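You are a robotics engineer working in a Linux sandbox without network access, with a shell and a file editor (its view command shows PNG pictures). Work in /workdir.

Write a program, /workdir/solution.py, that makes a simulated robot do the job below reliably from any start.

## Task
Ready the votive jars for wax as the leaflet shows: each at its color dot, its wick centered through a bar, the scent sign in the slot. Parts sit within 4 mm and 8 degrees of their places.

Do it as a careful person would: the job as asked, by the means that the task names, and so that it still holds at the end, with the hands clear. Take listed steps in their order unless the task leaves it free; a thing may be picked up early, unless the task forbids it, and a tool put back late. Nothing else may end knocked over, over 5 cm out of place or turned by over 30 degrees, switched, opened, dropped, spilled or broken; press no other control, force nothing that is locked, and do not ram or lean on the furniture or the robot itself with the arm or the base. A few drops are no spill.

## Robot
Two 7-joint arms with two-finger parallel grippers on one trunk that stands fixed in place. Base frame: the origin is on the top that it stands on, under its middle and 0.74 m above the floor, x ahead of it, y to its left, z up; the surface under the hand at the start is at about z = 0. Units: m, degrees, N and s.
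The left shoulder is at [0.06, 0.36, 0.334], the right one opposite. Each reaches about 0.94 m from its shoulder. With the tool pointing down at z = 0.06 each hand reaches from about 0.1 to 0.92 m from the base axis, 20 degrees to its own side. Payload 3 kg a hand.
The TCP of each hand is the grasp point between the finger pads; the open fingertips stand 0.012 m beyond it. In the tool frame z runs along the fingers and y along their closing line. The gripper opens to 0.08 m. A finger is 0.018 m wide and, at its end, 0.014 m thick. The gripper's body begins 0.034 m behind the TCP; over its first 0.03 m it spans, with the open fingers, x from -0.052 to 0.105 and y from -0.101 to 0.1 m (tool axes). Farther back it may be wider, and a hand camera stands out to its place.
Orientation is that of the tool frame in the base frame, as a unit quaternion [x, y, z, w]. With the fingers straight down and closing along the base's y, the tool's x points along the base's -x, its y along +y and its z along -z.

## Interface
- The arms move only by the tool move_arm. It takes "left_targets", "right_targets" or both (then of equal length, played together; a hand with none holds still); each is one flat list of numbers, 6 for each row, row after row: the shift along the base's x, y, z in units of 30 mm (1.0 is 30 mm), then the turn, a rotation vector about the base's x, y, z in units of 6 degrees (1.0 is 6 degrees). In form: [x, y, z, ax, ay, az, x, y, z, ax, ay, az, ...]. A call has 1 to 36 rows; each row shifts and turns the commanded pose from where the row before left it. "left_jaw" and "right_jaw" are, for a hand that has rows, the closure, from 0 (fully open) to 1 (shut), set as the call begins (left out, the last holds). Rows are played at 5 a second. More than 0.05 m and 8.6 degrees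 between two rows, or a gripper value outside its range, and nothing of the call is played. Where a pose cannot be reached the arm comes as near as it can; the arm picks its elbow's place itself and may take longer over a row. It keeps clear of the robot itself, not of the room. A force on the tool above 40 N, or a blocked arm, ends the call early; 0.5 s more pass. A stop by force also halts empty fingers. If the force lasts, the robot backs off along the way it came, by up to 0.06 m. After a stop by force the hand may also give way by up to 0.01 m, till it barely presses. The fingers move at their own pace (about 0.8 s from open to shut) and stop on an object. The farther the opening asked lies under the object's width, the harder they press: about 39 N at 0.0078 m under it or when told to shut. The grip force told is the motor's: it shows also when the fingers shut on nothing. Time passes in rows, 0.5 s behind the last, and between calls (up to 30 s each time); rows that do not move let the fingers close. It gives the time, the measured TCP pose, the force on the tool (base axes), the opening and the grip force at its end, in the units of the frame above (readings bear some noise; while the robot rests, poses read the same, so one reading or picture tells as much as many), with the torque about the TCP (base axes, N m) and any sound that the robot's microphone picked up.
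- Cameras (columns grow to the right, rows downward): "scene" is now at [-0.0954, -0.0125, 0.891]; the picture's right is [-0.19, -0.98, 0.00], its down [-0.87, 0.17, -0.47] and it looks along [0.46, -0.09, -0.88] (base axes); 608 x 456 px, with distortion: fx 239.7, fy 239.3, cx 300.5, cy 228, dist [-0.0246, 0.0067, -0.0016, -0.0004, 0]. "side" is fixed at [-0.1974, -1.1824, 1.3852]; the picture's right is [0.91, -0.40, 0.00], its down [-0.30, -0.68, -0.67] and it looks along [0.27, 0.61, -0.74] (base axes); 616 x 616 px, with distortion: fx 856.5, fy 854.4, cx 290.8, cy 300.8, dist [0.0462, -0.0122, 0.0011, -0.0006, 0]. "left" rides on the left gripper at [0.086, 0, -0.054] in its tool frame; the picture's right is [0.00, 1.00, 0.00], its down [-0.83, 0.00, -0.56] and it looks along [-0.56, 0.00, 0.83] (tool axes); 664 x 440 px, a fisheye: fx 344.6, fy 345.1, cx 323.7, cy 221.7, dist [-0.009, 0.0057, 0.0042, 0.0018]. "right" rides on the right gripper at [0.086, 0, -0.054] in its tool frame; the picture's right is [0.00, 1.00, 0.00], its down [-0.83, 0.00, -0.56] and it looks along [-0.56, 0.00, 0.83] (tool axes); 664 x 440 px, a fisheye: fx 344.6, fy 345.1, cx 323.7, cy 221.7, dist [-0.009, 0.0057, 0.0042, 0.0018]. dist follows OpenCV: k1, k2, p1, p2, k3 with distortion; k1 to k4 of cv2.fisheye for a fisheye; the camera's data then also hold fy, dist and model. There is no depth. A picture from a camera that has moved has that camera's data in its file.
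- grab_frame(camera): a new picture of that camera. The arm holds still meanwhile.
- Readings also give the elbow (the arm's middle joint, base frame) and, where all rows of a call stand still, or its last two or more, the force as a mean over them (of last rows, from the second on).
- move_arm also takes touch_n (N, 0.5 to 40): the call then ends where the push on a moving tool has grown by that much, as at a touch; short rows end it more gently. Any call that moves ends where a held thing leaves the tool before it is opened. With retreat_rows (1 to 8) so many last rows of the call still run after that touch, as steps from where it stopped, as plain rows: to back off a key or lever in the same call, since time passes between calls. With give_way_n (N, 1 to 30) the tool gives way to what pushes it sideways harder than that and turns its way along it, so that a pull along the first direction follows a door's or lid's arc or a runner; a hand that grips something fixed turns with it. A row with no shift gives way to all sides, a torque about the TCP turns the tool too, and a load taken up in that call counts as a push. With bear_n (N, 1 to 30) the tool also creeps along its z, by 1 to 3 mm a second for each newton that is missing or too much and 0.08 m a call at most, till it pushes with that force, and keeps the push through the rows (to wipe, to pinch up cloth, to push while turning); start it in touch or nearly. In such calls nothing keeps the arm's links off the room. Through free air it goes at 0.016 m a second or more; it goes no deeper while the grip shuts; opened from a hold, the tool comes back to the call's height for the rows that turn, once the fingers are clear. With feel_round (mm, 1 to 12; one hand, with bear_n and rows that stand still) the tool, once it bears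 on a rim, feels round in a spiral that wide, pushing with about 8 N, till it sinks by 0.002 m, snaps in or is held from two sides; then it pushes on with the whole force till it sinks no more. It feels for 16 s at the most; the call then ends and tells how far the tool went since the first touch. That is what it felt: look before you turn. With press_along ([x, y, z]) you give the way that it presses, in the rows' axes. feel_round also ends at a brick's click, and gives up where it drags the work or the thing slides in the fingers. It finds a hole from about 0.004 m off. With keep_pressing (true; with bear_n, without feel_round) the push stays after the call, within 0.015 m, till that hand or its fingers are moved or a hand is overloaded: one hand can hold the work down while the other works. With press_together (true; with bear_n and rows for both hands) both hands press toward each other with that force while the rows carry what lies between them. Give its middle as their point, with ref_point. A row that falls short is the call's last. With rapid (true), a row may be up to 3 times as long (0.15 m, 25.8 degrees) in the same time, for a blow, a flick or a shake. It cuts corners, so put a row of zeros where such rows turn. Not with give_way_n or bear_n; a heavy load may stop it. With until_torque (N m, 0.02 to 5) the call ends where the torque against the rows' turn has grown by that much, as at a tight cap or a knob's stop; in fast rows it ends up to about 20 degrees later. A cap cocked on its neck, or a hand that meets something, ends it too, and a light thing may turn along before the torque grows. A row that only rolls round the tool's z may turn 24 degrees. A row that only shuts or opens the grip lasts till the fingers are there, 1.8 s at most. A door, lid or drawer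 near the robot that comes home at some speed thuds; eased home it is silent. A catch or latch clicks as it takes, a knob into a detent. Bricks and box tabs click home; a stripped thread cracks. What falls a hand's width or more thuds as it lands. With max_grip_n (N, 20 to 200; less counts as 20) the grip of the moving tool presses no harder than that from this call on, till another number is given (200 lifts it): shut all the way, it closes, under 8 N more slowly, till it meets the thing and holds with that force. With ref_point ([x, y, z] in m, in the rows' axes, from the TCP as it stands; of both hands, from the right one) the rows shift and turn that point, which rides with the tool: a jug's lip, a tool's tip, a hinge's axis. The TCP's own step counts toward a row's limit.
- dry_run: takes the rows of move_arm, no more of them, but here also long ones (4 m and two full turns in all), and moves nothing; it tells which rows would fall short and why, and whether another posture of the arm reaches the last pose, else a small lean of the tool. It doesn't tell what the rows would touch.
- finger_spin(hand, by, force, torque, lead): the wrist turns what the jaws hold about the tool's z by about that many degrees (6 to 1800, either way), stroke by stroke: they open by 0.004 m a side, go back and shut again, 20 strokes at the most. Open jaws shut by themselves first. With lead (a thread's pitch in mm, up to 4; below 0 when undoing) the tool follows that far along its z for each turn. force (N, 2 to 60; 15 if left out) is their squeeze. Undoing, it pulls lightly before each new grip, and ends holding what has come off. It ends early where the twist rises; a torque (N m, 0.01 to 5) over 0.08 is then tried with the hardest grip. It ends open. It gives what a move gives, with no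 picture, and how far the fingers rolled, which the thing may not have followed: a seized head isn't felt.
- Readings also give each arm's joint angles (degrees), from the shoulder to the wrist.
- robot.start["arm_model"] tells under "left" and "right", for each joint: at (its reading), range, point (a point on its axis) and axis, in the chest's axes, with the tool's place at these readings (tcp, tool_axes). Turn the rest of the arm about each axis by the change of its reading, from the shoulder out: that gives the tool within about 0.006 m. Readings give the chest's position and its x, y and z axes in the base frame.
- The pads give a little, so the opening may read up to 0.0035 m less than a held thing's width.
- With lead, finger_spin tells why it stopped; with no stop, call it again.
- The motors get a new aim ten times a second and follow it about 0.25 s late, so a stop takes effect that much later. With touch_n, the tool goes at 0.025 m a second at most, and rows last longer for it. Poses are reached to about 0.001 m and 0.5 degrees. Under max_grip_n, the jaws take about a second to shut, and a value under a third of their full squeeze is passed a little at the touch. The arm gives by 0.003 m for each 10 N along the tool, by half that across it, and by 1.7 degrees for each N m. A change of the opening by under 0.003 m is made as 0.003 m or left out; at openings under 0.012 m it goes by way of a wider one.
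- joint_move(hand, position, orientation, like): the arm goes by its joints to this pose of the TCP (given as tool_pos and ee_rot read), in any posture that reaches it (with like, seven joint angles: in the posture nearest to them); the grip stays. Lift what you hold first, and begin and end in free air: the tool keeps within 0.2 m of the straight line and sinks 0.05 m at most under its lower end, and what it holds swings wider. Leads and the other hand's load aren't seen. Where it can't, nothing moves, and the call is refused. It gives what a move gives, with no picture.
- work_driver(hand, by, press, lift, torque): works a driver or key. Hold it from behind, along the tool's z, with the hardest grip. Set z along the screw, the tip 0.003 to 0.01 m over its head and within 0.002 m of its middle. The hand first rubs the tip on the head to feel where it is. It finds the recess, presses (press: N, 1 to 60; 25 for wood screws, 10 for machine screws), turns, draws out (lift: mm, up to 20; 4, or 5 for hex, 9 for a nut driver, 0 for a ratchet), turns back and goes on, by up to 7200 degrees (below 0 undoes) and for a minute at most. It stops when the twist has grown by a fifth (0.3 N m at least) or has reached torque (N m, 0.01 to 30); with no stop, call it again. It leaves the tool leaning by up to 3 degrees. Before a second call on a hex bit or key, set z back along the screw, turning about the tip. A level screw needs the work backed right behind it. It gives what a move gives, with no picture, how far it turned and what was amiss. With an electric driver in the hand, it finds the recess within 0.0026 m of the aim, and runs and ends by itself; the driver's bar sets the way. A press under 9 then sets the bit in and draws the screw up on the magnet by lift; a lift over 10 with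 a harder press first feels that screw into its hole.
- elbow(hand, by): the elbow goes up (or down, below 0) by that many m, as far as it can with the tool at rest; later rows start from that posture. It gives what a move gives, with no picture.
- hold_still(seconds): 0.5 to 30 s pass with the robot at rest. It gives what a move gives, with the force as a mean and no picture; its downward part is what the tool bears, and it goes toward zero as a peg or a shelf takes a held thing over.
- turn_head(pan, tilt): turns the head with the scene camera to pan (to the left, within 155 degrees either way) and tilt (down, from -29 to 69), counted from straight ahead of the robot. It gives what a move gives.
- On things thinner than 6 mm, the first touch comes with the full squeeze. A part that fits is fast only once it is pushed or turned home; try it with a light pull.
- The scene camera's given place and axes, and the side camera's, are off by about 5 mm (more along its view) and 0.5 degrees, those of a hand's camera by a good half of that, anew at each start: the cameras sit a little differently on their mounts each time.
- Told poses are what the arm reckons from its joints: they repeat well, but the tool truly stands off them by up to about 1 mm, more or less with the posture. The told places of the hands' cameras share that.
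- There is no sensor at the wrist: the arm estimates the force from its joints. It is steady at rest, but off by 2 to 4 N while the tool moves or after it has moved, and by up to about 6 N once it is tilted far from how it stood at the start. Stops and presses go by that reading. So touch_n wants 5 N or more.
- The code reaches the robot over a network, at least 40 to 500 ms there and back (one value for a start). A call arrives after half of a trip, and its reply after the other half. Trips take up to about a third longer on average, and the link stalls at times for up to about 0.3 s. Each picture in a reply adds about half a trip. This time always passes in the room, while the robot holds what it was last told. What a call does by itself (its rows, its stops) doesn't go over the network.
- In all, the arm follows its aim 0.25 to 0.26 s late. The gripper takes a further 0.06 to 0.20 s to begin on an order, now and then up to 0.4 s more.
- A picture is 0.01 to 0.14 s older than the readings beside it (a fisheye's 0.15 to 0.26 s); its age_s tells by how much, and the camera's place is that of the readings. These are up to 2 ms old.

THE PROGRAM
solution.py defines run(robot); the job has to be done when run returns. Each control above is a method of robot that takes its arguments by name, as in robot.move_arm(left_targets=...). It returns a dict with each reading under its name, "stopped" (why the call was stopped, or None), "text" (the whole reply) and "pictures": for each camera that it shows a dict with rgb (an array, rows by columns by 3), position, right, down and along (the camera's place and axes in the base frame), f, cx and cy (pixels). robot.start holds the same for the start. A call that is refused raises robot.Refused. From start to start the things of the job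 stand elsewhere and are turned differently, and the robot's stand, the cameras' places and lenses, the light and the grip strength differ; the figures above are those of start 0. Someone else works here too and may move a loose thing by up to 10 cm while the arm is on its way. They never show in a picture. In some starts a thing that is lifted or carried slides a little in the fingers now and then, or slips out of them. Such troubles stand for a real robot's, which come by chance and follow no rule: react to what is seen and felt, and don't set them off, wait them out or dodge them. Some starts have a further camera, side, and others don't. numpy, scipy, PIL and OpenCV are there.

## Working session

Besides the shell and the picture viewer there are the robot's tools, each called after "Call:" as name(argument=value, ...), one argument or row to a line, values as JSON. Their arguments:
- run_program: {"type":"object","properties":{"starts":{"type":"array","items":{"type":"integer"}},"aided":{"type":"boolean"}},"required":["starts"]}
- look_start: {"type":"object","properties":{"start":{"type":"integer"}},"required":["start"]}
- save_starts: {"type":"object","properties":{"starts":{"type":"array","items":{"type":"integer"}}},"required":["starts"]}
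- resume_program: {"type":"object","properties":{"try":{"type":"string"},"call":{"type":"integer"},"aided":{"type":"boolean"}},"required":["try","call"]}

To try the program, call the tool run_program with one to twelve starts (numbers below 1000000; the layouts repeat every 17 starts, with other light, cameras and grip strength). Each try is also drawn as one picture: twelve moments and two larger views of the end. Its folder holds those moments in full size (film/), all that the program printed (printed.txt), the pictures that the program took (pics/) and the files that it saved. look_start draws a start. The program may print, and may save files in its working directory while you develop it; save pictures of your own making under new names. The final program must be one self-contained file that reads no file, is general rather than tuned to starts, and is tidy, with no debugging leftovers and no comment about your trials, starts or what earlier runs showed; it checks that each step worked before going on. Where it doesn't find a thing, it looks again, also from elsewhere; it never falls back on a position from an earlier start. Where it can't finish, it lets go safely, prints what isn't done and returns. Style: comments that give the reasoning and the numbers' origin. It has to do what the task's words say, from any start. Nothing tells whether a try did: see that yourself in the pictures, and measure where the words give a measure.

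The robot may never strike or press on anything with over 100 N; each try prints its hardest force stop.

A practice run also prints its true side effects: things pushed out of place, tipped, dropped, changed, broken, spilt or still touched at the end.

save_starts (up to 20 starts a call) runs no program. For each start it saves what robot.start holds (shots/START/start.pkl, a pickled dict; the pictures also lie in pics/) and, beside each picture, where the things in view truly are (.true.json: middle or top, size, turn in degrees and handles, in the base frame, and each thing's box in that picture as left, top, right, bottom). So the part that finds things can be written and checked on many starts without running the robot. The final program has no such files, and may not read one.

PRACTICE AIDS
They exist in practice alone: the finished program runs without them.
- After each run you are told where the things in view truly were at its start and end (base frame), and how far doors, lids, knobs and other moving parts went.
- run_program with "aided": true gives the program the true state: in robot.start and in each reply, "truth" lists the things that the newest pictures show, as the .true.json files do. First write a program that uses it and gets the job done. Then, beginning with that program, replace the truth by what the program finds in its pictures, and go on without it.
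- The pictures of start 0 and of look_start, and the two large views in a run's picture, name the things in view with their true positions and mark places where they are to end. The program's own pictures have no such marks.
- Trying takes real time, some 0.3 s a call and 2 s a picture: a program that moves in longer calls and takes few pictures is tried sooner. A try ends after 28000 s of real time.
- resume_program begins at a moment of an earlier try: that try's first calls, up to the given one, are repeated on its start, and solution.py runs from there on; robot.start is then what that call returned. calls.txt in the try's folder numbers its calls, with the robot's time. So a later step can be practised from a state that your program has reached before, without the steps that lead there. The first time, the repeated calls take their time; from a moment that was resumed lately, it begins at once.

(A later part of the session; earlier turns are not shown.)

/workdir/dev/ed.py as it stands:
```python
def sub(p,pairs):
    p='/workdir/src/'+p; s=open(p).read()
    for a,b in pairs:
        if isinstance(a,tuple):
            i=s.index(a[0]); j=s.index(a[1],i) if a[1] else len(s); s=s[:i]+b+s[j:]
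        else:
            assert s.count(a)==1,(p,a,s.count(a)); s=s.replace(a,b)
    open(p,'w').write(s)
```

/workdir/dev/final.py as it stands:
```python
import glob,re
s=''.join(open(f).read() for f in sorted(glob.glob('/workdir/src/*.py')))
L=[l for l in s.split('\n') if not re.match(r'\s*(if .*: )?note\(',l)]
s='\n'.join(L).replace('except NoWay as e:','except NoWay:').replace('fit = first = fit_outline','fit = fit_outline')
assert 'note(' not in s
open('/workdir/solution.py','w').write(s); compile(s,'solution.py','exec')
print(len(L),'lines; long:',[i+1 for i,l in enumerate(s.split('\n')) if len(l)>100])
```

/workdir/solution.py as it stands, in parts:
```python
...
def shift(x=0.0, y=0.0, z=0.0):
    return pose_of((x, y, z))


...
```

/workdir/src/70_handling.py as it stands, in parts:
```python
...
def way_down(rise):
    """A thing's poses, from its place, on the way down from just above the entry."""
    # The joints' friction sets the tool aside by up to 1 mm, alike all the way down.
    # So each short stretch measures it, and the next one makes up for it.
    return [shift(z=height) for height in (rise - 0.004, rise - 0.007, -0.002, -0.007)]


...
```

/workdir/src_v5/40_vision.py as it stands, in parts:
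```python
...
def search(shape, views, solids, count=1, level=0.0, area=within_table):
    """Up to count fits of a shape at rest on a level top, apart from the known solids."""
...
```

Call:
run_program(
  starts=[37,35],
  aided=true,
)

```text
start 37: the program ran to its end; ended at 1350 s after 1040 calls; force stops 0; side effects: none; picture: runs/027_start37/film.png
truly, at the start (base frame, m): amber votive jar middle [0.2, 0.231, 0.031], turned 97.0 degrees; tabbed wick middle [0.266, -0.172, 0.045], turned -83.0 degrees; wick bar middle [0.348, -0.226, 0.007], turned 19.0 degrees; green votive jar middle [0.535, 0.245, 0.031], turned 94.0 degrees; tabbed wick middle [0.21, -0.3, 0.045], turned -118.0 degrees; wick bar middle [0.354, -0.309, 0.007], turned 13.0 degrees; blue votive jar middle [0.438, 0.325, 0.031], turned 43.0 degrees; tabbed wick middle [0.263, -0.235, 0.045], turned -86.0 degrees; wick bar middle [0.467, -0.413, 0.007], turned -9.0 degrees; scent sign middle [0.458, -0.292, 0.038], turned -70.0 degrees; leaflet middle [0.625, -0.106, 0.133], turned -96.0 degrees; scent oil tin middle [0.699, -0.52, 0.055], turned 0.0 degrees; sign block middle [0.458, -0.292, 0.013], turned -70.0 degrees
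truly, at the end (base frame, m): amber votive jar middle [0.2, 0.231, 0.031], turned 97.0 degrees; tabbed wick middle [0.266, -0.172, 0.045], turned -83.0 degrees; wick bar middle [0.348, -0.226, 0.007], turned 19.0 degrees; green votive jar middle [0.535, 0.245, 0.031], turned 94.0 degrees; tabbed wick middle [0.21, -0.3, 0.045], turned -118.0 degrees; wick bar middle [0.354, -0.309, 0.007], turned 13.0 degrees; blue votive jar middle [0.438, 0.325, 0.031], turned 43.0 degrees; tabbed wick middle [0.263, -0.235, 0.045], turned -86.0 degrees; wick bar middle [0.467, -0.413, 0.007], turned -9.0 degrees; scent sign middle [0.408, -0.021, 0.04], turned -90.0 degrees

start 35: the program ran to its end; ended at 1115 s after 835 calls; force stops 0; side effects: none; picture: runs/027_start35/film.png
truly, at the start (base frame, m): amber votive jar middle [0.169, -0.034, 0.031], turned 176.0 degrees; tabbed wick middle [0.183, -0.389, 0.045], turned -88.0 degrees; wick bar middle [0.484, -0.375, 0.007], turned 22.0 degrees; green votive jar middle [0.515, 0.101, 0.031], turned 23.0 degrees; tabbed wick middle [0.381, -0.517, 0.045], turned -88.0 degrees; wick bar middle [0.324, -0.464, 0.007], turned 14.0 degrees; blue votive jar middle [0.106, 0.154, 0.031], turned 42.0 degrees; tabbed wick middle [0.221, -0.458, 0.045], turned -86.0 degrees; wick bar middle [0.565, -0.509, 0.007], turned -80.0 degrees; scent sign middle [0.462, -0.492, 0.038], turned -82.0 degrees; leaflet middle [0.645, -0.22, 0.133], turned -91.0 degrees; sign block middle [0.462, -0.492, 0.013], turned -82.0 degrees
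truly, at the end (base frame, m): amber votive jar middle [0.169, -0.034, 0.031], turned 176.0 degrees; tabbed wick middle [0.183, -0.389, 0.045], turned -88.0 degrees; wick bar middle [0.484, -0.375, 0.007], turned 22.0 degrees; green votive jar middle [0.515, 0.101, 0.031], turned 23.0 degrees; tabbed wick middle [0.381, -0.517, 0.045], turned -88.0 degrees; wick bar middle [0.324, -0.464, 0.007], turned 14.0 degrees; blue votive jar middle [0.106, 0.154, 0.031], turned 42.0 degrees; tabbed wick middle [0.221, -0.458, 0.045], turned -86.0 degrees; wick bar middle [0.565, -0.509, 0.007], turned -80.0 degrees; scent sign middle [0.407, -0.221, 0.04], turned -91.0 degrees
```

```bash
cd /workdir; for s in 37 35; do grep "RES\|TROUBLE" runs/027_start$s/notes.txt | cut -c1-130 | sed 's/^[^]]*] //; s/swing . //'; done
```

```text
RES 0 lean 4 [ 0.2521 -0.2143 -1.2216] tries 1 dips 3 tilt 0 0.04 left
RES 1 lean 7 [ 0.2521 -0.2143 -1.2216] tries 1 dips 3 tilt 1 0.04 left
RES 2 lean 4 [-0.2556 -0.2128 1.0618] tries 1 dips 5 tilt 0 0.04 left
RES 3 lean 10 [-0.2556 -0.2128 1.0618] tries 1 dips 3 tilt 1 0.04 left
RES 4 lean 4 [0.4405 0.29 0.1909] tries 1 dips 3 tilt 0 0.04 left
RES 5 lean 7 [0.4405 0.29 0.1909] tries 2 dips 10 tilt 0 0.04 left
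RES 6 lean 4 [ 0.1315 -0.8582 0.5504] tries 1 dips 1 tilt 0 0.04 left
RES 7 lean 10 [ 0.1315 -0.8582 0.5504] tries 1 dips 2 tilt 0 0.04 left
RES 8 lean 4 [-1.5543 -0.2315 -0.8466] tries 1 dips 5 tilt 0 0.04 left
RES 9 lean 7 [-1.5543 -0.2315 -0.8466] tries 1 dips 3 tilt 0 0.04 left
RES 10 lean 4 [-0.3472 0.5385 -0.5743] tries 1 dips 5 tilt 0 0.04 left
RES 11 lean 10 [-0.3472 0.5385 -0.5743] tries 1 dips 3 tilt 0 0.04 left
RES 12 lean 4 [0.7677 0.1192 0.2289] tries 1 dips 3 tilt 0 0.04 left
RES 13 lean 7 [0.7677 0.1192 0.2289] tries 2 dips 14 tilt 0 0.04 left
RES 14 lean 4 [-0.2516 -0.2603 -1.1092] tries 1 dips 3 tilt 0 0.04 left
RES 15 lean 10 [-0.2516 -0.2603 -1.1092] tries 1 dips 2 tilt 0 0.04 left
RES 16 lean 4 [-0.4405 0.1807 -0.0475] tries 1 dips 3 tilt 0 0.04 left
RES 17 lean 7 [-0.4405 0.1807 -0.0475] tries 1 dips 5 tilt 0 0.04 left
RES 18 lean 4 [-0.9032 0.0339 -0.9444] tries 1 dips 5 tilt 0 0.04 left
RES 19 lean 10 [-0.9032 0.0339 -0.9444] tries 1 dips 2 tilt 0 0.04 left
RES 20 lean 4 [-0.7329 -0.0264 -0.3001] tries 1 dips 3 tilt 1 0.04 left
RES 21 lean 7 [-0.7329 -0.0264 -0.3001] tries 1 dips 3 tilt 0 0.04 left
RES 22 lean 4 [-1.6344 -0.6288 -0.3107] tries 1 dips 2 tilt 1 0.04 left
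RES 23 lean 10 [-1.6344 -0.6288 -0.3107] tries 1 dips 1 tilt 1 0.04 left
RES 0 lean 4 [ 1.1352 -1.142 -2.1439] tries 2 dips 2 tilt 0 0.04 right
RES 1 lean 7 [ 1.1352 -1.142 -2.1439] tries 2 dips 10 tilt 0 0.04 right
RES 2 lean 4 [-0.1666 -0.484 -1.8306] tries 1 dips 1 tilt 0 0.04 right
RES 3 lean 10 [-0.1666 -0.484 -1.8306] tries 1 dips 1 tilt 0 0.04 right
RES 4 lean 4 [1.9637 0.4721 1.1408] tries 1 dips 4 tilt 0 0.04 right
RES 5 lean 7 [1.9637 0.4721 1.1408] tries 1 dips 1 tilt 0 0.04 right
RES 6 lean 4 [-0.2812 0.8488 -1.145 ] tries 1 dips 1 tilt 0 0.04 right
RES 7 lean 10 [-0.2812 0.8488 -1.145 ] tries 1 dips 1 tilt 0 0.04 right
RES 8 lean 4 [-0.0396 0.1801 -0.5857] tries 1 dips 1 tilt 0 0.04 right
RES 9 lean 7 [-0.0396 0.1801 -0.5857] tries 1 dips 1 tilt 0 0.04 right
RES 10 lean 4 [ 0.5186 -0.1762 1.2306] tries 1 dips 1 tilt 0 0.04 right
RES 11 lean 10 [ 0.5186 -0.1762 1.2306] tries 1 dips 1 tilt 0 0.04 right
RES 12 lean 4 [-0.3656 -0.5701 0.4557] tries 1 dips 1 tilt 0 0.04 right
RES 13 lean 7 [-0.3656 -0.5701 0.4557] tries 1 dips 1 tilt 0 0.04 right
RES 14 lean 4 [ 1.5442 0.0326 -0.8839] tries 1 dips 1 tilt 0 0.04 right
RES 15 lean 10 [ 1.5442 0.0326 -0.8839] tries 1 dips 1 tilt 0 0.04 right
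RES 16 lean 4 [ 1.9549 0.5111 -0.8823] tries 1 dips 1 tilt 0 0.04 right
RES 17 lean 7 [ 1.9549 0.5111 -0.8823] tries 1 dips 2 tilt 0 0.04 right
RES 18 lean 4 [-1.2279 -1.6813 -1.2036] tries 1 dips 3 tilt 0 0.04 right
RES 19 lean 10 [-1.2279 -1.6813 -1.2036] tries 1 dips 1 tilt 0 0.04 right
RES 20 lean 4 [-1.4629 0.5251 0.2863] tries 1 dips 1 tilt 0 0.04 right
RES 21 lean 7 [-1.4629 0.5251 0.2863] tries 1 dips 2 tilt 0 0.04 right
RES 22 lean 4 [ 0.432 0.5939 -1.8623] tries 1 dips 2 tilt 0 0.04 right
RES 23 lean 10 [ 0.432 0.5939 -1.8623] tries 1 dips 1 tilt 0 0.04 right
```

```bash
cd /workdir; python3 - <<'EOF'
import glob,re,collections
C=collections.Counter()
for f in glob.glob('runs/02[134]_*/notes.txt'):
    L=open(f).read().splitlines(); cur=None
    for i,l in enumerate(L):
        m=re.search(r'\] plan (\w+)',l)
        if m: cur=m.group(1)
        if '] down' in l and '] down' not in L[i+1]:
            z=float(re.search(r'down \[([^\]]*)\]',l).group(1).split()[2])
            k='stop' if 'stopped' in l else 'bent' if z>2 else 'free'
            C[cur,k]+=1
            if k=='free': print(f[5:16],cur,l[:110])
print(sorted(C.items()))
EOF
```

```text
024_start35 sign [393 p75 627s cpu56] down [-0.3 -0.5 -0.6] None [0.5, -0.4, 0.9]
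021_start15 amber [169 p35 311s cpu82] down [ 0.8 -0.3 -0. ] None [-0.1, -0.6, 1.1]
023_start24 amber [120 p25 177s cpu41] down [-0.6 -0.3 1.2] None [0.4, -0.4, 1.2]
024_start34 green [177 p35 320s cpu88] down [ 1. -0. -1.6] None [0.0, -1.7, 3.2]
[(('amber', 'bent'), 2), (('amber', 'free'), 2), (('amber', 'stop'), 15), (('bar', 'bent'), 21), (('bar', 'stop'), 32), (('blue', 'bent'), 1), (('blue', 'stop'), 16), (('green', 'bent'), 4), (('green', 'free'), 1), (('green', 'stop'), 13), (('sign', 'bent'), 1), (('sign', 'free'), 1), (('sign', 'stop'), 23), (('wick', 'bent'), 5), (('wick', 'stop'), 49)]
```

```bash
cd /workdir; cat src/10_geometry.py; sed -n 60,150p src/20_robot_shape.py
```

```text
import collections
import contextlib
import copy
import functools
import itertools
import math

import cv2
import numpy as np
from scipy.sparse.csgraph import dijkstra
from scipy.spatial.transform import Rotation


# ----------------------------------------------------------------------------
# Poses and solids. A pose is a 4 x 4 matrix; lengths are in m, angles in degrees.
# ----------------------------------------------------------------------------

def pose_of(position=(0, 0, 0), axes=np.eye(3)):
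    pose = np.eye(4)
    pose[:3, :3], pose[:3, 3] = axes, position
    return pose


def shift(x=0.0, y=0.0, z=0.0):
    return pose_of((x, y, z))


def turn(axis, degrees):
    return pose_of(axes=Rotation.from_euler(axis, degrees, degrees=True).as_matrix())


def nudge(step):
    """The pose for a shift (first three numbers) and a rotation vector in radians."""
    return pose_of(step[:3], cv2.Rodrigues(np.array(step[3:6], float))[0])


def inverse(pose):
    return np.linalg.inv(pose)


def apply(pose, points):
    """Points through one pose, or through each of a stack of poses."""
    points = np.asarray(points, float)
    if pose.ndim == 2:
        return points @ pose[:3, :3].T + pose[:3, 3]
    return points @ pose[:, :3, :3].transpose(0, 2, 1) + pose[:, None, :3, 3]


def norm(vectors):
    return np.sqrt(np.einsum("...i,...i", vectors, vectors))


def unit(vectors):
    return vectors / (norm(vectors)[..., None] + 1e-12)


def wrap(degrees, period=360):
    return (degrees + period / 2) % period - period / 2


def heading(vector):
    return math.degrees(math.atan2(vector[1], vector[0]))


def angle_between(a, b):
    return math.degrees(math.acos(np.clip(unit(a) @ unit(b), -1, 1)))


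def apart(a, b):
    """Distance and angle between two poses."""
    cosine = (np.trace(a[:3, :3].T @ b[:3, :3]) - 1) / 2
    return norm(a[:3, 3] - b[:3, 3]), math.degrees(math.acos(np.clip(cosine, -1, 1)))


def ring(count):
    """Unit vectors round the z axis."""
    angles = np.arange(count) * 2 * np.pi / count
    return np.stack([np.cos(angles), np.sin(angles), 0 * angles], 1)


class Solid:
    """A box, or with is_round a cylinder along z, grown all round by pad."""

    def __init__(self, pose, half, is_round=False, pad=0.0, samples=None):
        self.pose, self.half = pose, np.array(half, float)
        self.is_round, self.pad = is_round, pad
        self.radius = norm(self.half[1:] if is_round else self.half) + pad
        self.samples = self._edge_samples() if samples is None else samples

    def _edge_samples(self):
        # Convex bodies first meet with an edge or a corner, so edge points stand
        # for the whole. Walls and table need none: the hand's own edges meet them.
        if self.half.max() > 0.5:
            return np.zeros((0, 3))
        ticks = [np.linspace(-h, h, 1 + math.ceil(2 * h / 0.008)) for h in self.half]
        if self.is_round:
            rim = ring(max(1, round(2 * np.pi * self.half[0] / 0.008))) * self.half
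            return np.vstack([rim + (0, 0, z) for z in (-self.half[2], self.half[2])]
                             + [[(0, 0, z) for z in ticks[2]]])
        grid = np.stack(np.meshgrid(*ticks), -1).reshape(-1, 3)
        return grid[(np.abs(grid) >= self.half - 1e-9).sum(1) >= 2]

    def at(self, pose, pad=0.0):
        return Solid(pose @ self.pose, self.half, self.is_round, self.pad + pad, self.samples)

    def local_distance(self, points):
        x, y, z = np.moveaxis(points, -1, 0)
        if self.is_round:
            overs = [np.sqrt(x * x + y * y) - self.half[0], np.abs(z) - self.half[2]]
        else:
            overs = [np.abs(along) - half for along, half in zip((x, y, z), self.half)]
        outside = np.sqrt(sum(np.maximum(over, 0) ** 2 for over in overs))
        return outside + np.minimum(functools.reduce(np.maximum, overs), 0) - self.pad

    def distance(self, points):
        """Signed distance of points from the surface."""
        return self.local_distance((points - self.pose[:3, 3]) @ self.pose[:3, :3])

    def blocks(self, eye, points):
        """Whether the solid lies on the line from the eye to each point."""
        start = (eye - self.pose[:3, 3]) @ self.pose[:3, :3]
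        rays = (points - eye) @ self.pose[:3, :3] + 1e-12
        half = np.maximum(self.half + self.pad, 0)
        crossings = np.stack([(-half - start) / rays, (half - start) / rays])
        enter, leave = crossings.min(0).max(1), crossings.max(0).min(1)
        if self.is_round:
            square = (rays[:, :2] ** 2).sum(1)
            nearest = -rays[:, :2] @ start[:2] / square
            chord = nearest ** 2 - (start[:2] @ start[:2] - half[0] ** 2) / square
            root = np.sqrt(np.maximum(chord, 0))
            enter, leave = np.maximum(enter, nearest - root), np.minimum(leave, nearest + root)
        return np.maximum(enter, 0) < np.minimum(leave, 1)


def box(xs, ys, zs, pad=0.0):
    low, high = np.sort([xs, ys, zs], axis=1).T
    return Solid(shift(*(low + high) / 2), (high - low) / 2, pad=pad)


def cylinder(radius, zs, pad=0.0):
    return Solid(shift(z=sum(zs) / 2), (radius, radius, abs(zs[1] - zs[0]) / 2), True, pad)


def capsule(start, end, radius):
    start, end = np.array(start, float), np.array(end, float)
    along = unit(end - start)
    across = unit(np.cross(along, np.eye(3)[np.argmin(np.abs(along))]))
    axes = np.stack([across, np.cross(along, across), along], 1)
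    return Solid(pose_of((start + end) / 2, axes), (0, 0, norm(end - start) / 2), True, radius)


def placed(solids, pose, pad=0.0):
    return [solid.at(pose, pad) for solid in solids]


def hidden_from(eye, points, solids):
    result = np.zeros(len(points), bool)
    centres = np.reshape([solid.pose[:3, 3] for solid in solids], (-1, 3)) - eye
    aside = norm(centres) ** 2 - (unit(points - eye) @ centres.T).max(0, initial=0) ** 2
    for solid, square in zip(solids, aside):
        if square < (solid.radius + abs(solid.pad)) ** 2:
            result |= solid.blocks(eye, points)
    return result


def clearance(poses, carried, obstacles, enough):
    """For each pose, the gap (told up to enough) between carried solids and obstacles."""
    gaps = np.full(len(poses), enough)
    extent = max(norm(solid.pose[:3, 3]) + solid.radius for solid in carried) + enough
    obstacles = [each for each in obstacles if (each.distance(poses[:, :3, 3]) < extent).any()]
    for solid in carried:
        frames = poses @ solid.pose
        for obstacle in obstacles:
            near = np.flatnonzero(obstacle.distance(frames[:, :3, 3]) - solid.radius < gaps)
            near = near[gaps[near] > -0.01]
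            if not len(near):
                continue
            relative = inverse(obstacle.pose) @ frames[near]
            gap = obstacle.local_distance(apply(relative, solid.samples)).min(1) - solid.pad
            if len(obstacle.samples):
                theirs = (obstacle.samples - relative[:, None, :3, 3]) @ relative[:, :3, :3]
                gap = np.minimum(gap, solid.local_distance(theirs).min(1) - obstacle.pad)
            gaps[near] = np.minimum(gaps[near], gap)
    return gaps
def states_of(poses):
    poses = poses.reshape(-1, 4, 4)
    angles = Rotation.from_matrix(poses[:, :3, :3] @ TOOL_DOWN).as_euler("ZYX", degrees=True)
    return np.hstack([poses[:, :3, 3], angles * (1, 1, -1)])


class ArmModel:
    """Where an arm's links are: as its joints read, or for a planned pose of the tool."""

    # From the joints' places in arm_model: shoulder to elbow, elbow to wrist, and
    # the last joint's offset from the wrist, beside and along the tool.
    UPPER, FORE, BESIDE, ALONG = 0.3266, 0.3928, 0.088, 0.207
    # The elbow's range leaves 0.213 to 0.719 m between shoulder and wrist.
    SPAN = (0.232, 0.695)

    def __init__(self, model, chest):
        self.model, self.chest = model, np.array(chest)
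        self.shoulder = self.chest + model["point"][1]
        # The last joint's range, as a turn of the tool against the arm's plane.
        sense = -np.array(model["axis"][6]) @ np.array(model["tool_axes"][2])
        low, high = np.sort(np.sign(sense) * np.array(model["range"][6]))
        self.twist_range = max(low + 12, -170), min(high - 12, 170)
        foot = shift(*self.shoulder[:2])
        self.pedestal = placed([cylinder(0.074, (0, 0.06)), cylinder(0.062, (0.06, 0.30)),
                                box((-0.155, 0.01), (-0.095, 0.095), (0, 0.10))], foot)
        # The shoulder turns with the arm; its x points the way that the arm reaches.
        self.shoulder_solids = [capsule((0, -0.065, 0), (0, 0.065, 0), 0.066),
                                capsule((0, -0.035, -0.07), (0, 0.035, -0.07), 0.062)]

    def links(self, angles):
        """Solids round the links from shoulder to wrist at these joint readings."""
        pose, points, axes = shift(*self.chest), [], []
        for angle, at, point, axis in zip(angles, self.model["at"], self.model["point"],
                                          self.model["axis"]):
            points.append(apply(pose, point))
            axes.append(pose[:3, :3] @ axis)
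            spin = nudge(np.r_[0, 0, 0, np.radians(angle - at) * np.array(axis)])
            pose = pose @ shift(*point) @ spin @ shift(*-np.array(point))
        solids = [capsule(points[i] - 0.065 * axes[i], points[i] + 0.065 * axes[i], 0.064)
                  for i in (1, 3, 5)]
        return solids + [capsule(points[1], points[2], 0.068), capsule(points[2], points[3], 0.068),
                         capsule(points[3], points[5], 0.075),
                         capsule(points[1] - (0, 0, 0.07), points[1], 0.09)]

    def posture(self, poses):
        """The elbow-up posture that the arm prefers, for each of a stack of tool poses."""
        along = poses[:, :3, 2]
        joint = poses[:, :3, 3] - self.ALONG * along - self.shoulder
        fore = unit(joint * (1, 1, 0)) + (0, 0, -0.6)
        for _ in range(12):
            # The wrist's offset lies in the plane of the forearm and the tool.
            beside = unit(fore - along * (fore * along).sum(1, keepdims=True))
            wrist = joint - self.BESIDE * beside
            span = norm(wrist)
            outward = unit(wrist * (1, 1, 0))
            cosine = (self.UPPER ** 2 + span ** 2 - self.FORE ** 2) / (2 * self.UPPER * span)
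            rise = np.arcsin(wrist[:, 2] / span) + np.arccos(np.clip(cosine, -1, 1))
            elbow = self.UPPER * (outward * np.cos(rise)[:, None]
                                  + np.outer(np.sin(rise), (0, 0, 1)))
            # The forearm's own axis passes 12 degrees above the line from the elbow.
            slope = np.arctan2((wrist - elbow)[:, 2], ((wrist - elbow) * outward).sum(1)) - 0.212
            fore = outward * np.cos(slope)[:, None] + np.outer(np.sin(slope), (0, 0, 1))
        sideways = np.cross((0, 0, 1), outward)
        hinge = np.cross(beside, along)
        bend = np.degrees(np.arccos(np.clip((fore * along).sum(1), -1, 1)))
        roll = np.degrees(np.arccos(np.clip((hinge * sideways).sum(1), -1, 1)))
        twist = np.degrees(np.arctan2((beside * poses[:, :3, 1]).sum(1) * -1,
                                      (beside * poses[:, :3, 0]).sum(1) * -1))
        # Ease: 0 at a limit, 1 well inside all of them. A straight wrist is singular.
        ease = np.minimum.reduce([
            (span - self.SPAN[0]) / 0.05, (self.SPAN[1] - span) / 0.05, (bend - 18) / 15,
            (135 - bend) / 20, (115 - roll) / 35, (norm(wrist[:, :2]) - 0.12) / 0.06,
            (twist - self.twist_range[0]) / 25, (self.twist_range[1] - twist) / 25])
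        balls = [(wrist + side * hinge, 0.056) for side in (-0.06, 0, 0.06)]
        balls += [(wrist + (elbow - wrist) * share, 0.07) for share in (0.25, 0.5, 0.75)]
        balls += [(elbow + side * sideways, 0.066) for side in (-0.065, 0.065)]
        return dict(ease=np.minimum(ease, 1), twist=twist, outward=outward, sideways=sideways,
                    centres=np.stack([c for c, _ in balls], 1) + self.shoulder,
                    radii=np.array([r for _, r in balls]))

    def room(self, poses, obstacles, enough):
        """The ease of each pose, and the arm's gap from obstacles and its own pedestal."""
        posture = self.posture(poses)
        gaps = np.full(len(poses), enough)
        for obstacle in obstacles + self.pedestal:
            gaps = np.minimum(gaps, (obstacle.distance(posture["centres"])
                                     - posture["radii"]).min(1))
        frames = np.tile(shift(*self.shoulder), (len(poses), 1, 1))
        frames[:, :3, 0], frames[:, :3, 1] = posture["outward"], posture["sideways"]
        own = clearance(inverse(frames) @ poses, HAND_BODY, self.shoulder_solids, enough)
        return posture["ease"], np.minimum(gaps, own)
```

```bash
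cd /workdir; g(){ grep -B9 -A4 "^\[$2 " runs/$1/notes.txt | grep -v "refit \(bar\|wick\|sign\)" | cut -c1-130 | sed 's/ [0-9]*s cpu[0-9]*//; s/stopped in row/S/'; echo; }; g 021_start15 169; g 023_start24 120; g 024_start34 177
```

```text
[135 p28] refit blue jar err[-0.6 -0.6 0.5] t0/0 s0.98c0.87n122 
[138 p29] refit amber jar err[-0.8 -0.5 0.6] t0/0 s0.90c0.76n92 
[139 p29] held [-1. 0. 0.1 0. 0. -0. ] 0.054
[142 p30] load amber jar err[-0.8 0.3 1. ] t0/0 s0.92c0.76n91 [ 0.7 0.5 0.1 0.1 -0.1 0.1] 0.054
[144 p30] TROUBLE the left hand ended 133 mm and 23 degrees off its goal (S 4 (left hand): the held thing 
[164 p34] refit blue jar err[-0.9 -0.6 0.6] t0/0 s0.83c0.89n478 
[164 p34] refit amber jar err[ 3.3 -33. -0. ] t0/0 s0.10c0.06n474 GONE
[164 p34] found amber jar err[-1.2 -0.6 0.5] t1/0 s0.77c0.88n474
[168 p35] refit amber jar err[-1. -0.1 0.5] t0/0 s0.95c0.69n122 
[169 p35] down [ 0.8 -0.3 -0. ] None [-0.1, -0.6, 1.1]
[170 p35] mouth amber jar err[-1. -0.1 0.5] t0/0 True
[170 p35] plan amber jar 0.07 right [ 0.2789 0.2249 0.0505 62.6286 14.8824 0.4664] -> [0.348 0.0796 0.01 ]
[175 p36] refit amber jar err[-1.1 -0.4 0.5] t0/0 s0.90c0.76n115 
[175 p36] refit blue jar err[-0.6 0.5 0.9] t0/0 s0.96c1.00n25 

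[99 p21] held [ 0.8 0. -0.3 -0. -0. -0. ] 0.0536
[102 p22] load amber jar err[-0.5 -0.1 -0.2] t1/1 s0.97c0.58n92 [-0.2 -0.1 -0.2 -0. -0. -0. ] 0.0536
[106 p23] load amber jar err[-0.5 0.2 0.6] t0/0 s0.93c0.13n92 [ 0.1 -0. -0.1 -0.1 -0. -0. ] 0.0536
[106 p23] tray s1.00c1.00n71 [0.4 0.3 0.3]
[107 p23] down [-0. 0.8 25.2] None [-0.5, -0.1, -0.1]
[108 p23] down [-0.1 0.2 21.8] None [-1.9, 0.2, -0.2]
[109 p23] down [ 0.2 -0.2 7.1] S 9 (le [-3.2, -0.5, 1.2]
[113 p24] refit amber jar err[-0.5 -0.2 0.2] t0/0 s0.95c0.26n106 
[119 p25] refit amber jar err[-0.1 0.3 1.8] t0/0 s0.97c0.19n105 
[120 p25] down [-0.6 -0.3 1.2] None [0.4, -0.4, 1.2]
[121 p25] mouth amber jar err[-0.1 0.3 1.8] t0/0 True
[121 p25] plan blue jar 0.12 right [ 0.2358 0.267 0.0506 15.0712 15.0949 -0.23 ] -> [ 0.3481 -0.0207 0.01 ]
[126 p26] refit blue jar err[-0.2 0.4 2. ] t0/0 s0.93c0.72n118 
[129 p27] refit blue jar err[-0.4 0.6 2.2] t0/0 s0.98c0.67n103 

[144 p28] down [ 0.3 -0.5 2.2] S 3 (le [-2.1, -1.4, 0.1]
[148 p29] plan green jar 0.07 left [ 0.4872 0.2521 0.0512 -15.0069 14.8169 -0.0207] -> [ 0.3492 -0.1215 0.01 ]
[153 p30] refit green jar err[-0.4 -1. 0.3] t0/0 s0.91c0.66n116 
[153 p30] refit amber jar err[ 0.6 -72.2 1.9] t0/0 s0.12c0.05n81 GONE
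[170 p34] refit green jar err[-0.7 -1.2 0. ] t0/0 s0.86c0.76n273 
[170 p34] refit amber jar err[ 0.6 -72.2 1.9] t0/0 s0.12c-0.01n474 GONE
[170 p34] found amber jar err[-0.1 -1.8 -0.2] t0/0 s0.93c0.73n461
[176 p35] refit amber jar err[ 1.2 -1.2 2.1] t0/0 s0.97c0.67n122 
[177 p35] down [ 1. -0. -1.6] None [0.0, -1.7, 3.2]
[178 p35] mouth amber jar err[ 1.2 -1.2 2.1] t0/0 True
[178 p35] plan amber jar 0.09 right [ 0.4381 0.1718 0.0521 14.9855 14.7369 0.0445] -> [ 0.3492 -0.0215 0.01 ]
[183 p36] refit amber jar err[ 1.2 -1.5 2.1] t0/0 s0.95c0.78n112 
[183 p36] refit green jar err[ 1.6 -0.4 1.1] t0/0 s0.98c1.00n64 
```

```bash
cd /workdir; sed -n 1,214p src/40_vision.py
```

```text
# ----------------------------------------------------------------------------
# Seeing. A thing is first sought by its colour, then its outline is fitted to edges.
# ----------------------------------------------------------------------------

def camera_pose(picture):
    left, _, right = np.linalg.svd(np.array([picture[k] for k in ("right", "down", "along")]).T)
    return pose_of(picture["position"], left @ right)


def ramp(values, low, high):
    return np.clip((values - low) / (high - low), 0, 1)


def colour_maps(image):
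    """How much each pixel looks like each material, in a picture where the tray is white.

    Hues are shares of the brightness, so shade changes little. Measured (red, yellow):
    table (0.10, 0.05), bars (0.07, 0.09), amber (0.20, 0.18), green (-0.26, 0.19),
    blue (-0.10, -0.28); the table has a third of the tray's brightness.
    """
    total = image.sum(2) + 0.05
    red, yellow = (image[..., 0] - image[..., 1]) / total, (image[..., 1] - image[..., 2]) / total
    warm, bright = red + yellow, total / 3
    maps = {"amber": ramp(warm, 0.22, 0.30) * ramp(yellow, 0.09, 0.13) * ramp(red, 0.11, 0.15),
            "green": ramp(-red, 0.04, 0.10) * ramp(yellow, 0.0, 0.05) * ramp(-warm, -0.14, -0.08),
            "blue": ramp(-yellow, 0.05, 0.13) * ramp(-warm, 0.10, 0.18),
            "tan": (ramp(yellow - 0.6 * red, 0.012, 0.04) * ramp(red, 0.02, 0.045)
                    * ramp(-red, -0.17, -0.13) * ramp(bright, 0.2, 0.35)),
            "cream": ramp(-np.hypot(red, yellow), -0.10, -0.06) * ramp(bright, 0.48, 0.62),
            "dark": (ramp(-np.hypot(red + 0.015, yellow + 0.025), -0.09, -0.05)
                     * ramp(-bright, -0.46, -0.36)),
            "olive": ramp(-red, 0.01, 0.04) * ramp(yellow, 0.11, 0.16) * ramp(warm, 0.03, 0.08)}
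    # A thin wick is told from the table's sheen by being lighter than what lies round it.
    # Before the tray, which is as light, it only stands out as a thin line.
    blue, greyish = image[..., 2], ramp(-np.hypot(red, yellow), -0.14, -0.09)
    around, beside = (cv2.medianBlur(np.clip(blue * 160, 0, 255).astype(np.uint8), width) / 160
                      for width in (61, 15))
    maps["pale"] = greyish * ramp(blue - np.minimum(around, 0.45), 0.08, 0.2)
    maps["thin"] = greyish * ramp(np.abs(blue - beside), 0.04, 0.12) * ramp(blue, 0.3, 0.42)
    maps["dot"] = np.maximum.reduce([maps[colour] for colour in COLOURS])
    return {name: values.astype(np.float32) for name, values in maps.items()}


def sample(image, pixels):
    flat = np.asarray(pixels, np.float32).reshape(-1, 2)
    rows = np.pad(flat, ((0, -len(flat) % 256 or 256), (0, 0))).reshape(-1, 256, 2)
    values = cv2.remap(image, rows, None, cv2.INTER_LINEAR, borderMode=cv2.BORDER_REPLICATE)
    return values.reshape(-1, *image.shape[2:])[:len(flat)].reshape(pixels.shape[:-1]
                                                                    + image.shape[2:])


def silhouette(outline, eyes):
    """Which edge points show from which eye, and their outward directions across the view."""
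    rays = outline[:, POINT] - eyes[:, None]
    facing = [(rays * outline[:, face]).sum(2) < 0 for face in (FACE, OTHER_FACE)]
    # An edge that runs toward the eye crowds all its points into a few pixels.
    crosswise = np.abs((unit(rays) * outline[:, TANGENT]).sum(2)) < 0.95
    eye, edge = np.nonzero((facing[0] != facing[1]) & crosswise)
    outward = unit(np.cross(outline[edge, TANGENT], rays[eye, edge]))
    return eye, edge, outward * np.sign((outward * outline[edge, OUTWARD]).sum(1))[:, None]


class Camera:
    """What is learnt about a hand's camera during the job."""

    def __init__(self):
        self.mount_error = np.eye(4)    # from the told pose to the true one
        self.white = None               # the tray's colour in its pictures


class View:
    """One fisheye picture, with the robot's solids as they stood when it was taken."""

    def __init__(self, picture, camera, screens):
        self.picture, self.camera, self.screens = picture, camera, screens
        self.told = camera_pose(picture)
        self.focal = np.array([picture["f"], picture["fy"]])
        self.centre = np.array([picture["cx"], picture["cy"]])
        self.size = np.array(picture["rgb"].shape[1::-1])
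        # The lens as a table from the angle off the axis to the radius in the picture.
        self.angles = np.linspace(0, 1.4, 700)
        self.radii = self.angles * np.polyval([*picture["dist"][::-1], 1], self.angles ** 2)
        self.grid = np.stack(np.meshgrid(*[np.arange(0, n, 4) for n in self.size]), -1)
        self.free = ~self.covered(screens)
        rgb = picture["rgb"].astype(np.float32)
        if camera.white is None:
            camera.white = self._tray_colour(rgb)
        self.image = cv2.GaussianBlur(rgb / camera.white, (0, 0), 0.7)
        self.maps = colour_maps(self.image)

    def _tray_colour(self, rgb):
        """Tray and leaflet are the lightest things on the table."""
        points = self.on_level(self.grid, 0)
        colours = rgb[::4, ::4][self.free & within_table(points) & (np.abs(points[..., 1]) < 0.45)]
        lightness = colours.min(1)
        return np.median(colours[lightness > 0.9 * np.percentile(lightness, 96)], 0)

    @property
    def pose(self):
        return self.told @ self.camera.mount_error

    def to_pixels(self, local):
        side = np.hypot(local[..., 0], local[..., 1]) + 1e-12
        radius = np.interp(np.arctan2(side, local[..., 2]), self.angles, self.radii)
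        return self.centre + self.focal * local[..., :2] * (radius / side)[..., None]

    def to_rays(self, pixels):
        offsets = (pixels - self.centre) / self.focal
        angle = np.interp(norm(offsets), self.radii, self.angles)[..., None]
        return np.concatenate([unit(offsets) * np.sin(angle), np.cos(angle)], -1)

    def project(self, points):
        return self.to_pixels(apply(inverse(self.pose), points))

    def on_level(self, pixels, z):
        pose = self.pose
        rays = self.to_rays(pixels) @ pose[:3, :3].T
        return pose[:3, 3] + rays * ((z - pose[2, 3]) / np.minimum(rays[..., 2:], -1e-3))

    def inside(self, pixels, margin=4):
        # The picture's corners lie outside the lens's circle.
        return (((pixels > margin) & (pixels < self.size - 1 - margin)).all(-1)
                & (norm((pixels - self.centre) / self.focal) < 1.08))

    def hidden(self, points, solids):
        return hidden_from(self.pose[:3, 3], points, solids)

    def covered(self, solids):
        """Every fourth pixel: whether one of the solids stands before the table there."""
        points = self.on_level(self.grid, 0).reshape(-1, 3)
        return self.hidden(points, solids).reshape(self.grid.shape[:2])

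    def find_edges(self, shape, pose, reach, solids):
        """Seeks the picture's edge within reach (pixels) of each visible point of the outline."""
        relative = inverse(self.pose) @ pose
        _, edge, outward = silhouette(shape.outline, inverse(relative)[None, :3, 3])
        outline = shape.outline[edge]
        pixels = self.to_pixels(apply(relative, outline[:, POINT]))
        own = placed(shape.solids, pose, -0.0006)
        seen = self.inside(pixels) & ~self.hidden(apply(pose, outline[:, POINT]),
                                                  self.screens + solids + own)
        outline, outward, pixels = outline[seen], outward[seen], pixels[seen]
        across = unit(self.to_pixels(apply(relative, outline[:, POINT] + 1e-4 * outward)) - pixels)
        offsets = np.arange(-reach - 3, reach + 3.1, 0.5)
        line = pixels[:, None] + offsets[:, None] * across[:, None]
        sideways = across[:, None, ::-1] * (1.2, -1.2)
        profile = sum(sample(self.image, line + i * sideways) for i in (-1, 0, 1)) / 3
        likeness = sample(self.maps[shape.colour], line)
        # Slope and colour step at each offset within reach, and one more on either side.
        slope = norm(profile[:, 7:-3] - profile[:, 3:-7])
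        inner = np.maximum.reduce([likeness[:, i:i - 10] for i in (0, 2, 4)])
        step = (inner - likeness[:, 10:])[:, 1:-1]
        before, here, after = slope[:, :-2], slope[:, 1:-1], slope[:, 2:]
        offsets = offsets[6:-6]
        # The grain of the pictures makes slopes up to about 0.03.
        merit = ((here >= before) & (here > after) & (here > 0.03)) * here / (here + 0.06)
        merit = merit * np.clip(0.5 + step * (outline[:, INSET, 2:] > 0), 0.25, None)
        best = (merit * np.exp(-(offsets / reach) ** 2)).argmax(1)
        pick = np.arange(len(best)), best
        offset = offsets[best] + 0.25 * (before - after)[pick] / np.minimum(
            (before - 2 * here + after)[pick], -1e-9).clip(None, -1e-9)
        found = merit[pick] > 0.05
        rays = self.to_rays(pixels + offset[:, None] * across)
        normals = unit(np.cross(outline[:, TANGENT] @ relative[:3, :3].T, rays))
        normals *= np.sign((normals @ relative[:3, :3] * outward).sum(1))[:, None]
        inner, outer = [sample(self.maps[shape.colour], self.to_pixels(apply(
            relative, outline[:, POINT] + outward * by))) for by in (-outline[:, INSET, 2:], 0.003)]
        return Edges(outline[found, POINT], normals[found], offset[found], len(outline),
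                     (inner - outer)[outline[:, INSET, 2] > 0])


class Patches:
    """Where a view shows a colour, apart from what the robot and the known solids cover."""

    def __init__(self, view, colour, solids):
        self.view, self.likeness = view, view.maps[colour]
        self.free = (view.free & ~view.covered(placed(solids, np.eye(4), 0.002))).astype(np.float32)
        # The blurred rim of a known thing must not pass for a thin one.
        clear = cv2.resize(self.free, None, fx=4, fy=4)[1:, 1:] > 0.99
        self.unclaimed = self.likeness * np.pad(clear, ((0, 1), (0, 1)))[:view.size[1], :view.size[0]]
        self._grown = {}

    def shows(self, pixels):
        return self.view.inside(pixels) & (sample(self.free, pixels / 4) > 0.9)

    def grown(self, radius):
        if radius not in self._grown:
            disc = cv2.getStructuringElement(cv2.MORPH_ELLIPSE, (2 * radius + 1,) * 2)
            self._grown[radius] = cv2.dilate(self.unclaimed, disc)
        return self._grown[radius]

    def match(self, shape, poses, slack):
        """For each pose, the summed step of colour across the outline, and the points seen.

        With slack, the outline may be off by about that much.
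        """
        outline, view = shape.outline[shape.outline[:, INSET, 2] > 0][::3], self.view
        relative = inverse(view.pose) @ poses
        eyes = -np.einsum("nji,nj->ni", relative[:, :3, :3], relative[:, :3, 3])
        which, edge, outward = silhouette(outline, eyes)
        points = np.einsum("nij,nj->ni", relative[which, :3, :3], outline[edge, POINT])
        points += relative[which, :3, 3]
        outward = np.einsum("nij,nj->ni", relative[which, :3, :3], outward)
        inner = view.to_pixels(points - outward * outline[edge, INSET, 2:])
        outer = view.to_pixels(points + outward * (0.002 + slack))
        grow = round(view.focal[0] * slack / np.median(norm(relative[:, :3, 3])))
        seen = self.shows(outer)
        step = (sample(self.grown(grow), inner) - sample(self.likeness, outer)) * seen
        return np.bincount(which, step, len(poses)), np.bincount(which, seen, len(poses))


# Points of a shape, the planes through the camera in which the picture shows them, how far
```

```bash
cd /workdir/dev; python3 - <<'EOF'
from ed import sub
sub('70_handling.py',[
('''    # So each short stretch measures it, and the next one makes up for it.
    return [shift(z=height) for height in (rise - 0.004, rise - 0.007, -0.002, -0.007)]''',
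'''    # So each short stretch measures it, and the next one makes up for it.
    # The last ones are for a thing that sits higher in the fingers than it seemed.
    return [shift(z=height) for height in (rise - 0.004, rise - 0.007, -0.002, -0.007, -0.02)]'''),
])
EOF
python3 final.py; cd ..; awk 'length>100{print FILENAME":"FNR": "$0}' src/*.py | grep -v "note("; python3 -m pyflakes solution.py 2>&1 | head; python3 -m pycodestyle --version 2>&1 | head -1
```

```text
2385 lines; long: [457, 533, 535, 761, 867, 876, 942, 1101, 1104, 1105, 1215, 1226, 1494, 1552, 1617, 1645, 1706, 1918, 2146, 2188, 2270, 2320]
src/30_shapes.py:123:             norm(np.abs(pose[2, :2]) - np.abs(rest.pose[2, :2])) + abs(pose[2, 2] - rest.pose[2, 2])))
src/30_shapes.py:199:     sign.outline = np.concatenate([sign.outline] + [moved(short, shift(y=y)) for y in (-4e-4, 4e-4)])
src/30_shapes.py:201:         sign.add_grips(shift(x, 0, SIGN_HEIGHT), SIGN_THICKNESS, 10 * abs(x), [-0.003, 0.001, 0.004])
src/40_vision.py:182:         self.unclaimed = self.likeness * np.pad(clear, ((0, 1), (0, 1)))[:view.size[1], :view.size[0]]
src/40_vision.py:288:     result[:, :3, :3] = Rotation.from_rotvec(steps[:, 3:], degrees=True).as_matrix() @ poses[:, :3, :3]
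src/40_vision.py:297:         trials = shaken(shape, poses[random.integers(len(poses), size=crowd)], slack * scale, random)
src/40_vision.py:364:     return best if is_sure(best) and best.points >= 15 and merit(best) > merit(firm) + 0.15 else firm
src/40_vision.py:523:     flips = about @ [turn(axis, angle) for axis in "xy" for angle in range(45, 360, 45)] @ inverse(about)
src/40_vision.py:526:         fits += map(fitted, shaken(shape, np.array([max(fits, key=evidence).pose] * 16), slack, random))
src/40_vision.py:527:     return sorted((fit for fit in fits if is_sure(fit) and fit.points > 40 and touches(fit.pose, 0.004)),
src/50_arm.py:97:             cost = 1.5 * (1 - ease) ** 2 + 2.5 * (1 - gaps / 0.02) ** 2 + (1 - tips / 0.005) ** 2 / 2
src/50_arm.py:108:         return np.array([norm(offset), heading(offset), z, wrap(yaw - heading(offset)), pitch, roll])
src/60_bench.py:96:         views = [self.look_from(arm, arm.pose_to_see((x, y - np.sign(side) * offset, 0.44), 0, 0, pitch))
src/60_bench.py:154:             fits = search(shape, views, self.solids(), area=lambda points: zone.distance(points) < 0.1)
src/60_bench.py:220:                   and min(jar.solids()[0].distance(solid.pose[:3, 3]) for solid in thing.solids()) < 0]
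src/60_bench.py:248:             return (point.merit + min(angles + [50]) / 60 - 0.3 * apart(point.pose, point.arm.pose)[0]
src/60_bench.py:311:         return fit.pose @ inverse(self.tray.pose) if fit.sharp > 0.6 and fit.points > 25 else np.eye(4)
src/70_handling.py:181:             goals += [shift(*spot[:2]) @ turn("z", yaw) @ shift(*-apply(rest.pose, thing.shape.middle)[:2])
src/80_job.py:19:     votes = {colour: sum(view.inside(view.project(dots)) * sample(view.maps[colour], view.project(dots))
src/80_job.py:61:         return sorted((plan._replace(cost=plan.cost + RIGHTING * shape.rest_of(plan.thing.pose).steps)
src/80_job.py:143:         tries = (self.ways_aside(other, [thing]) for other in hemming or [] if not self.burden(other))
src/80_job.py:194:         return bool(views) and bench.check(bench.parts(), views, strict=True) and not self.open_seats()
python3.13: No module named pyflakes
python3.13: No module named pycodestyle
```

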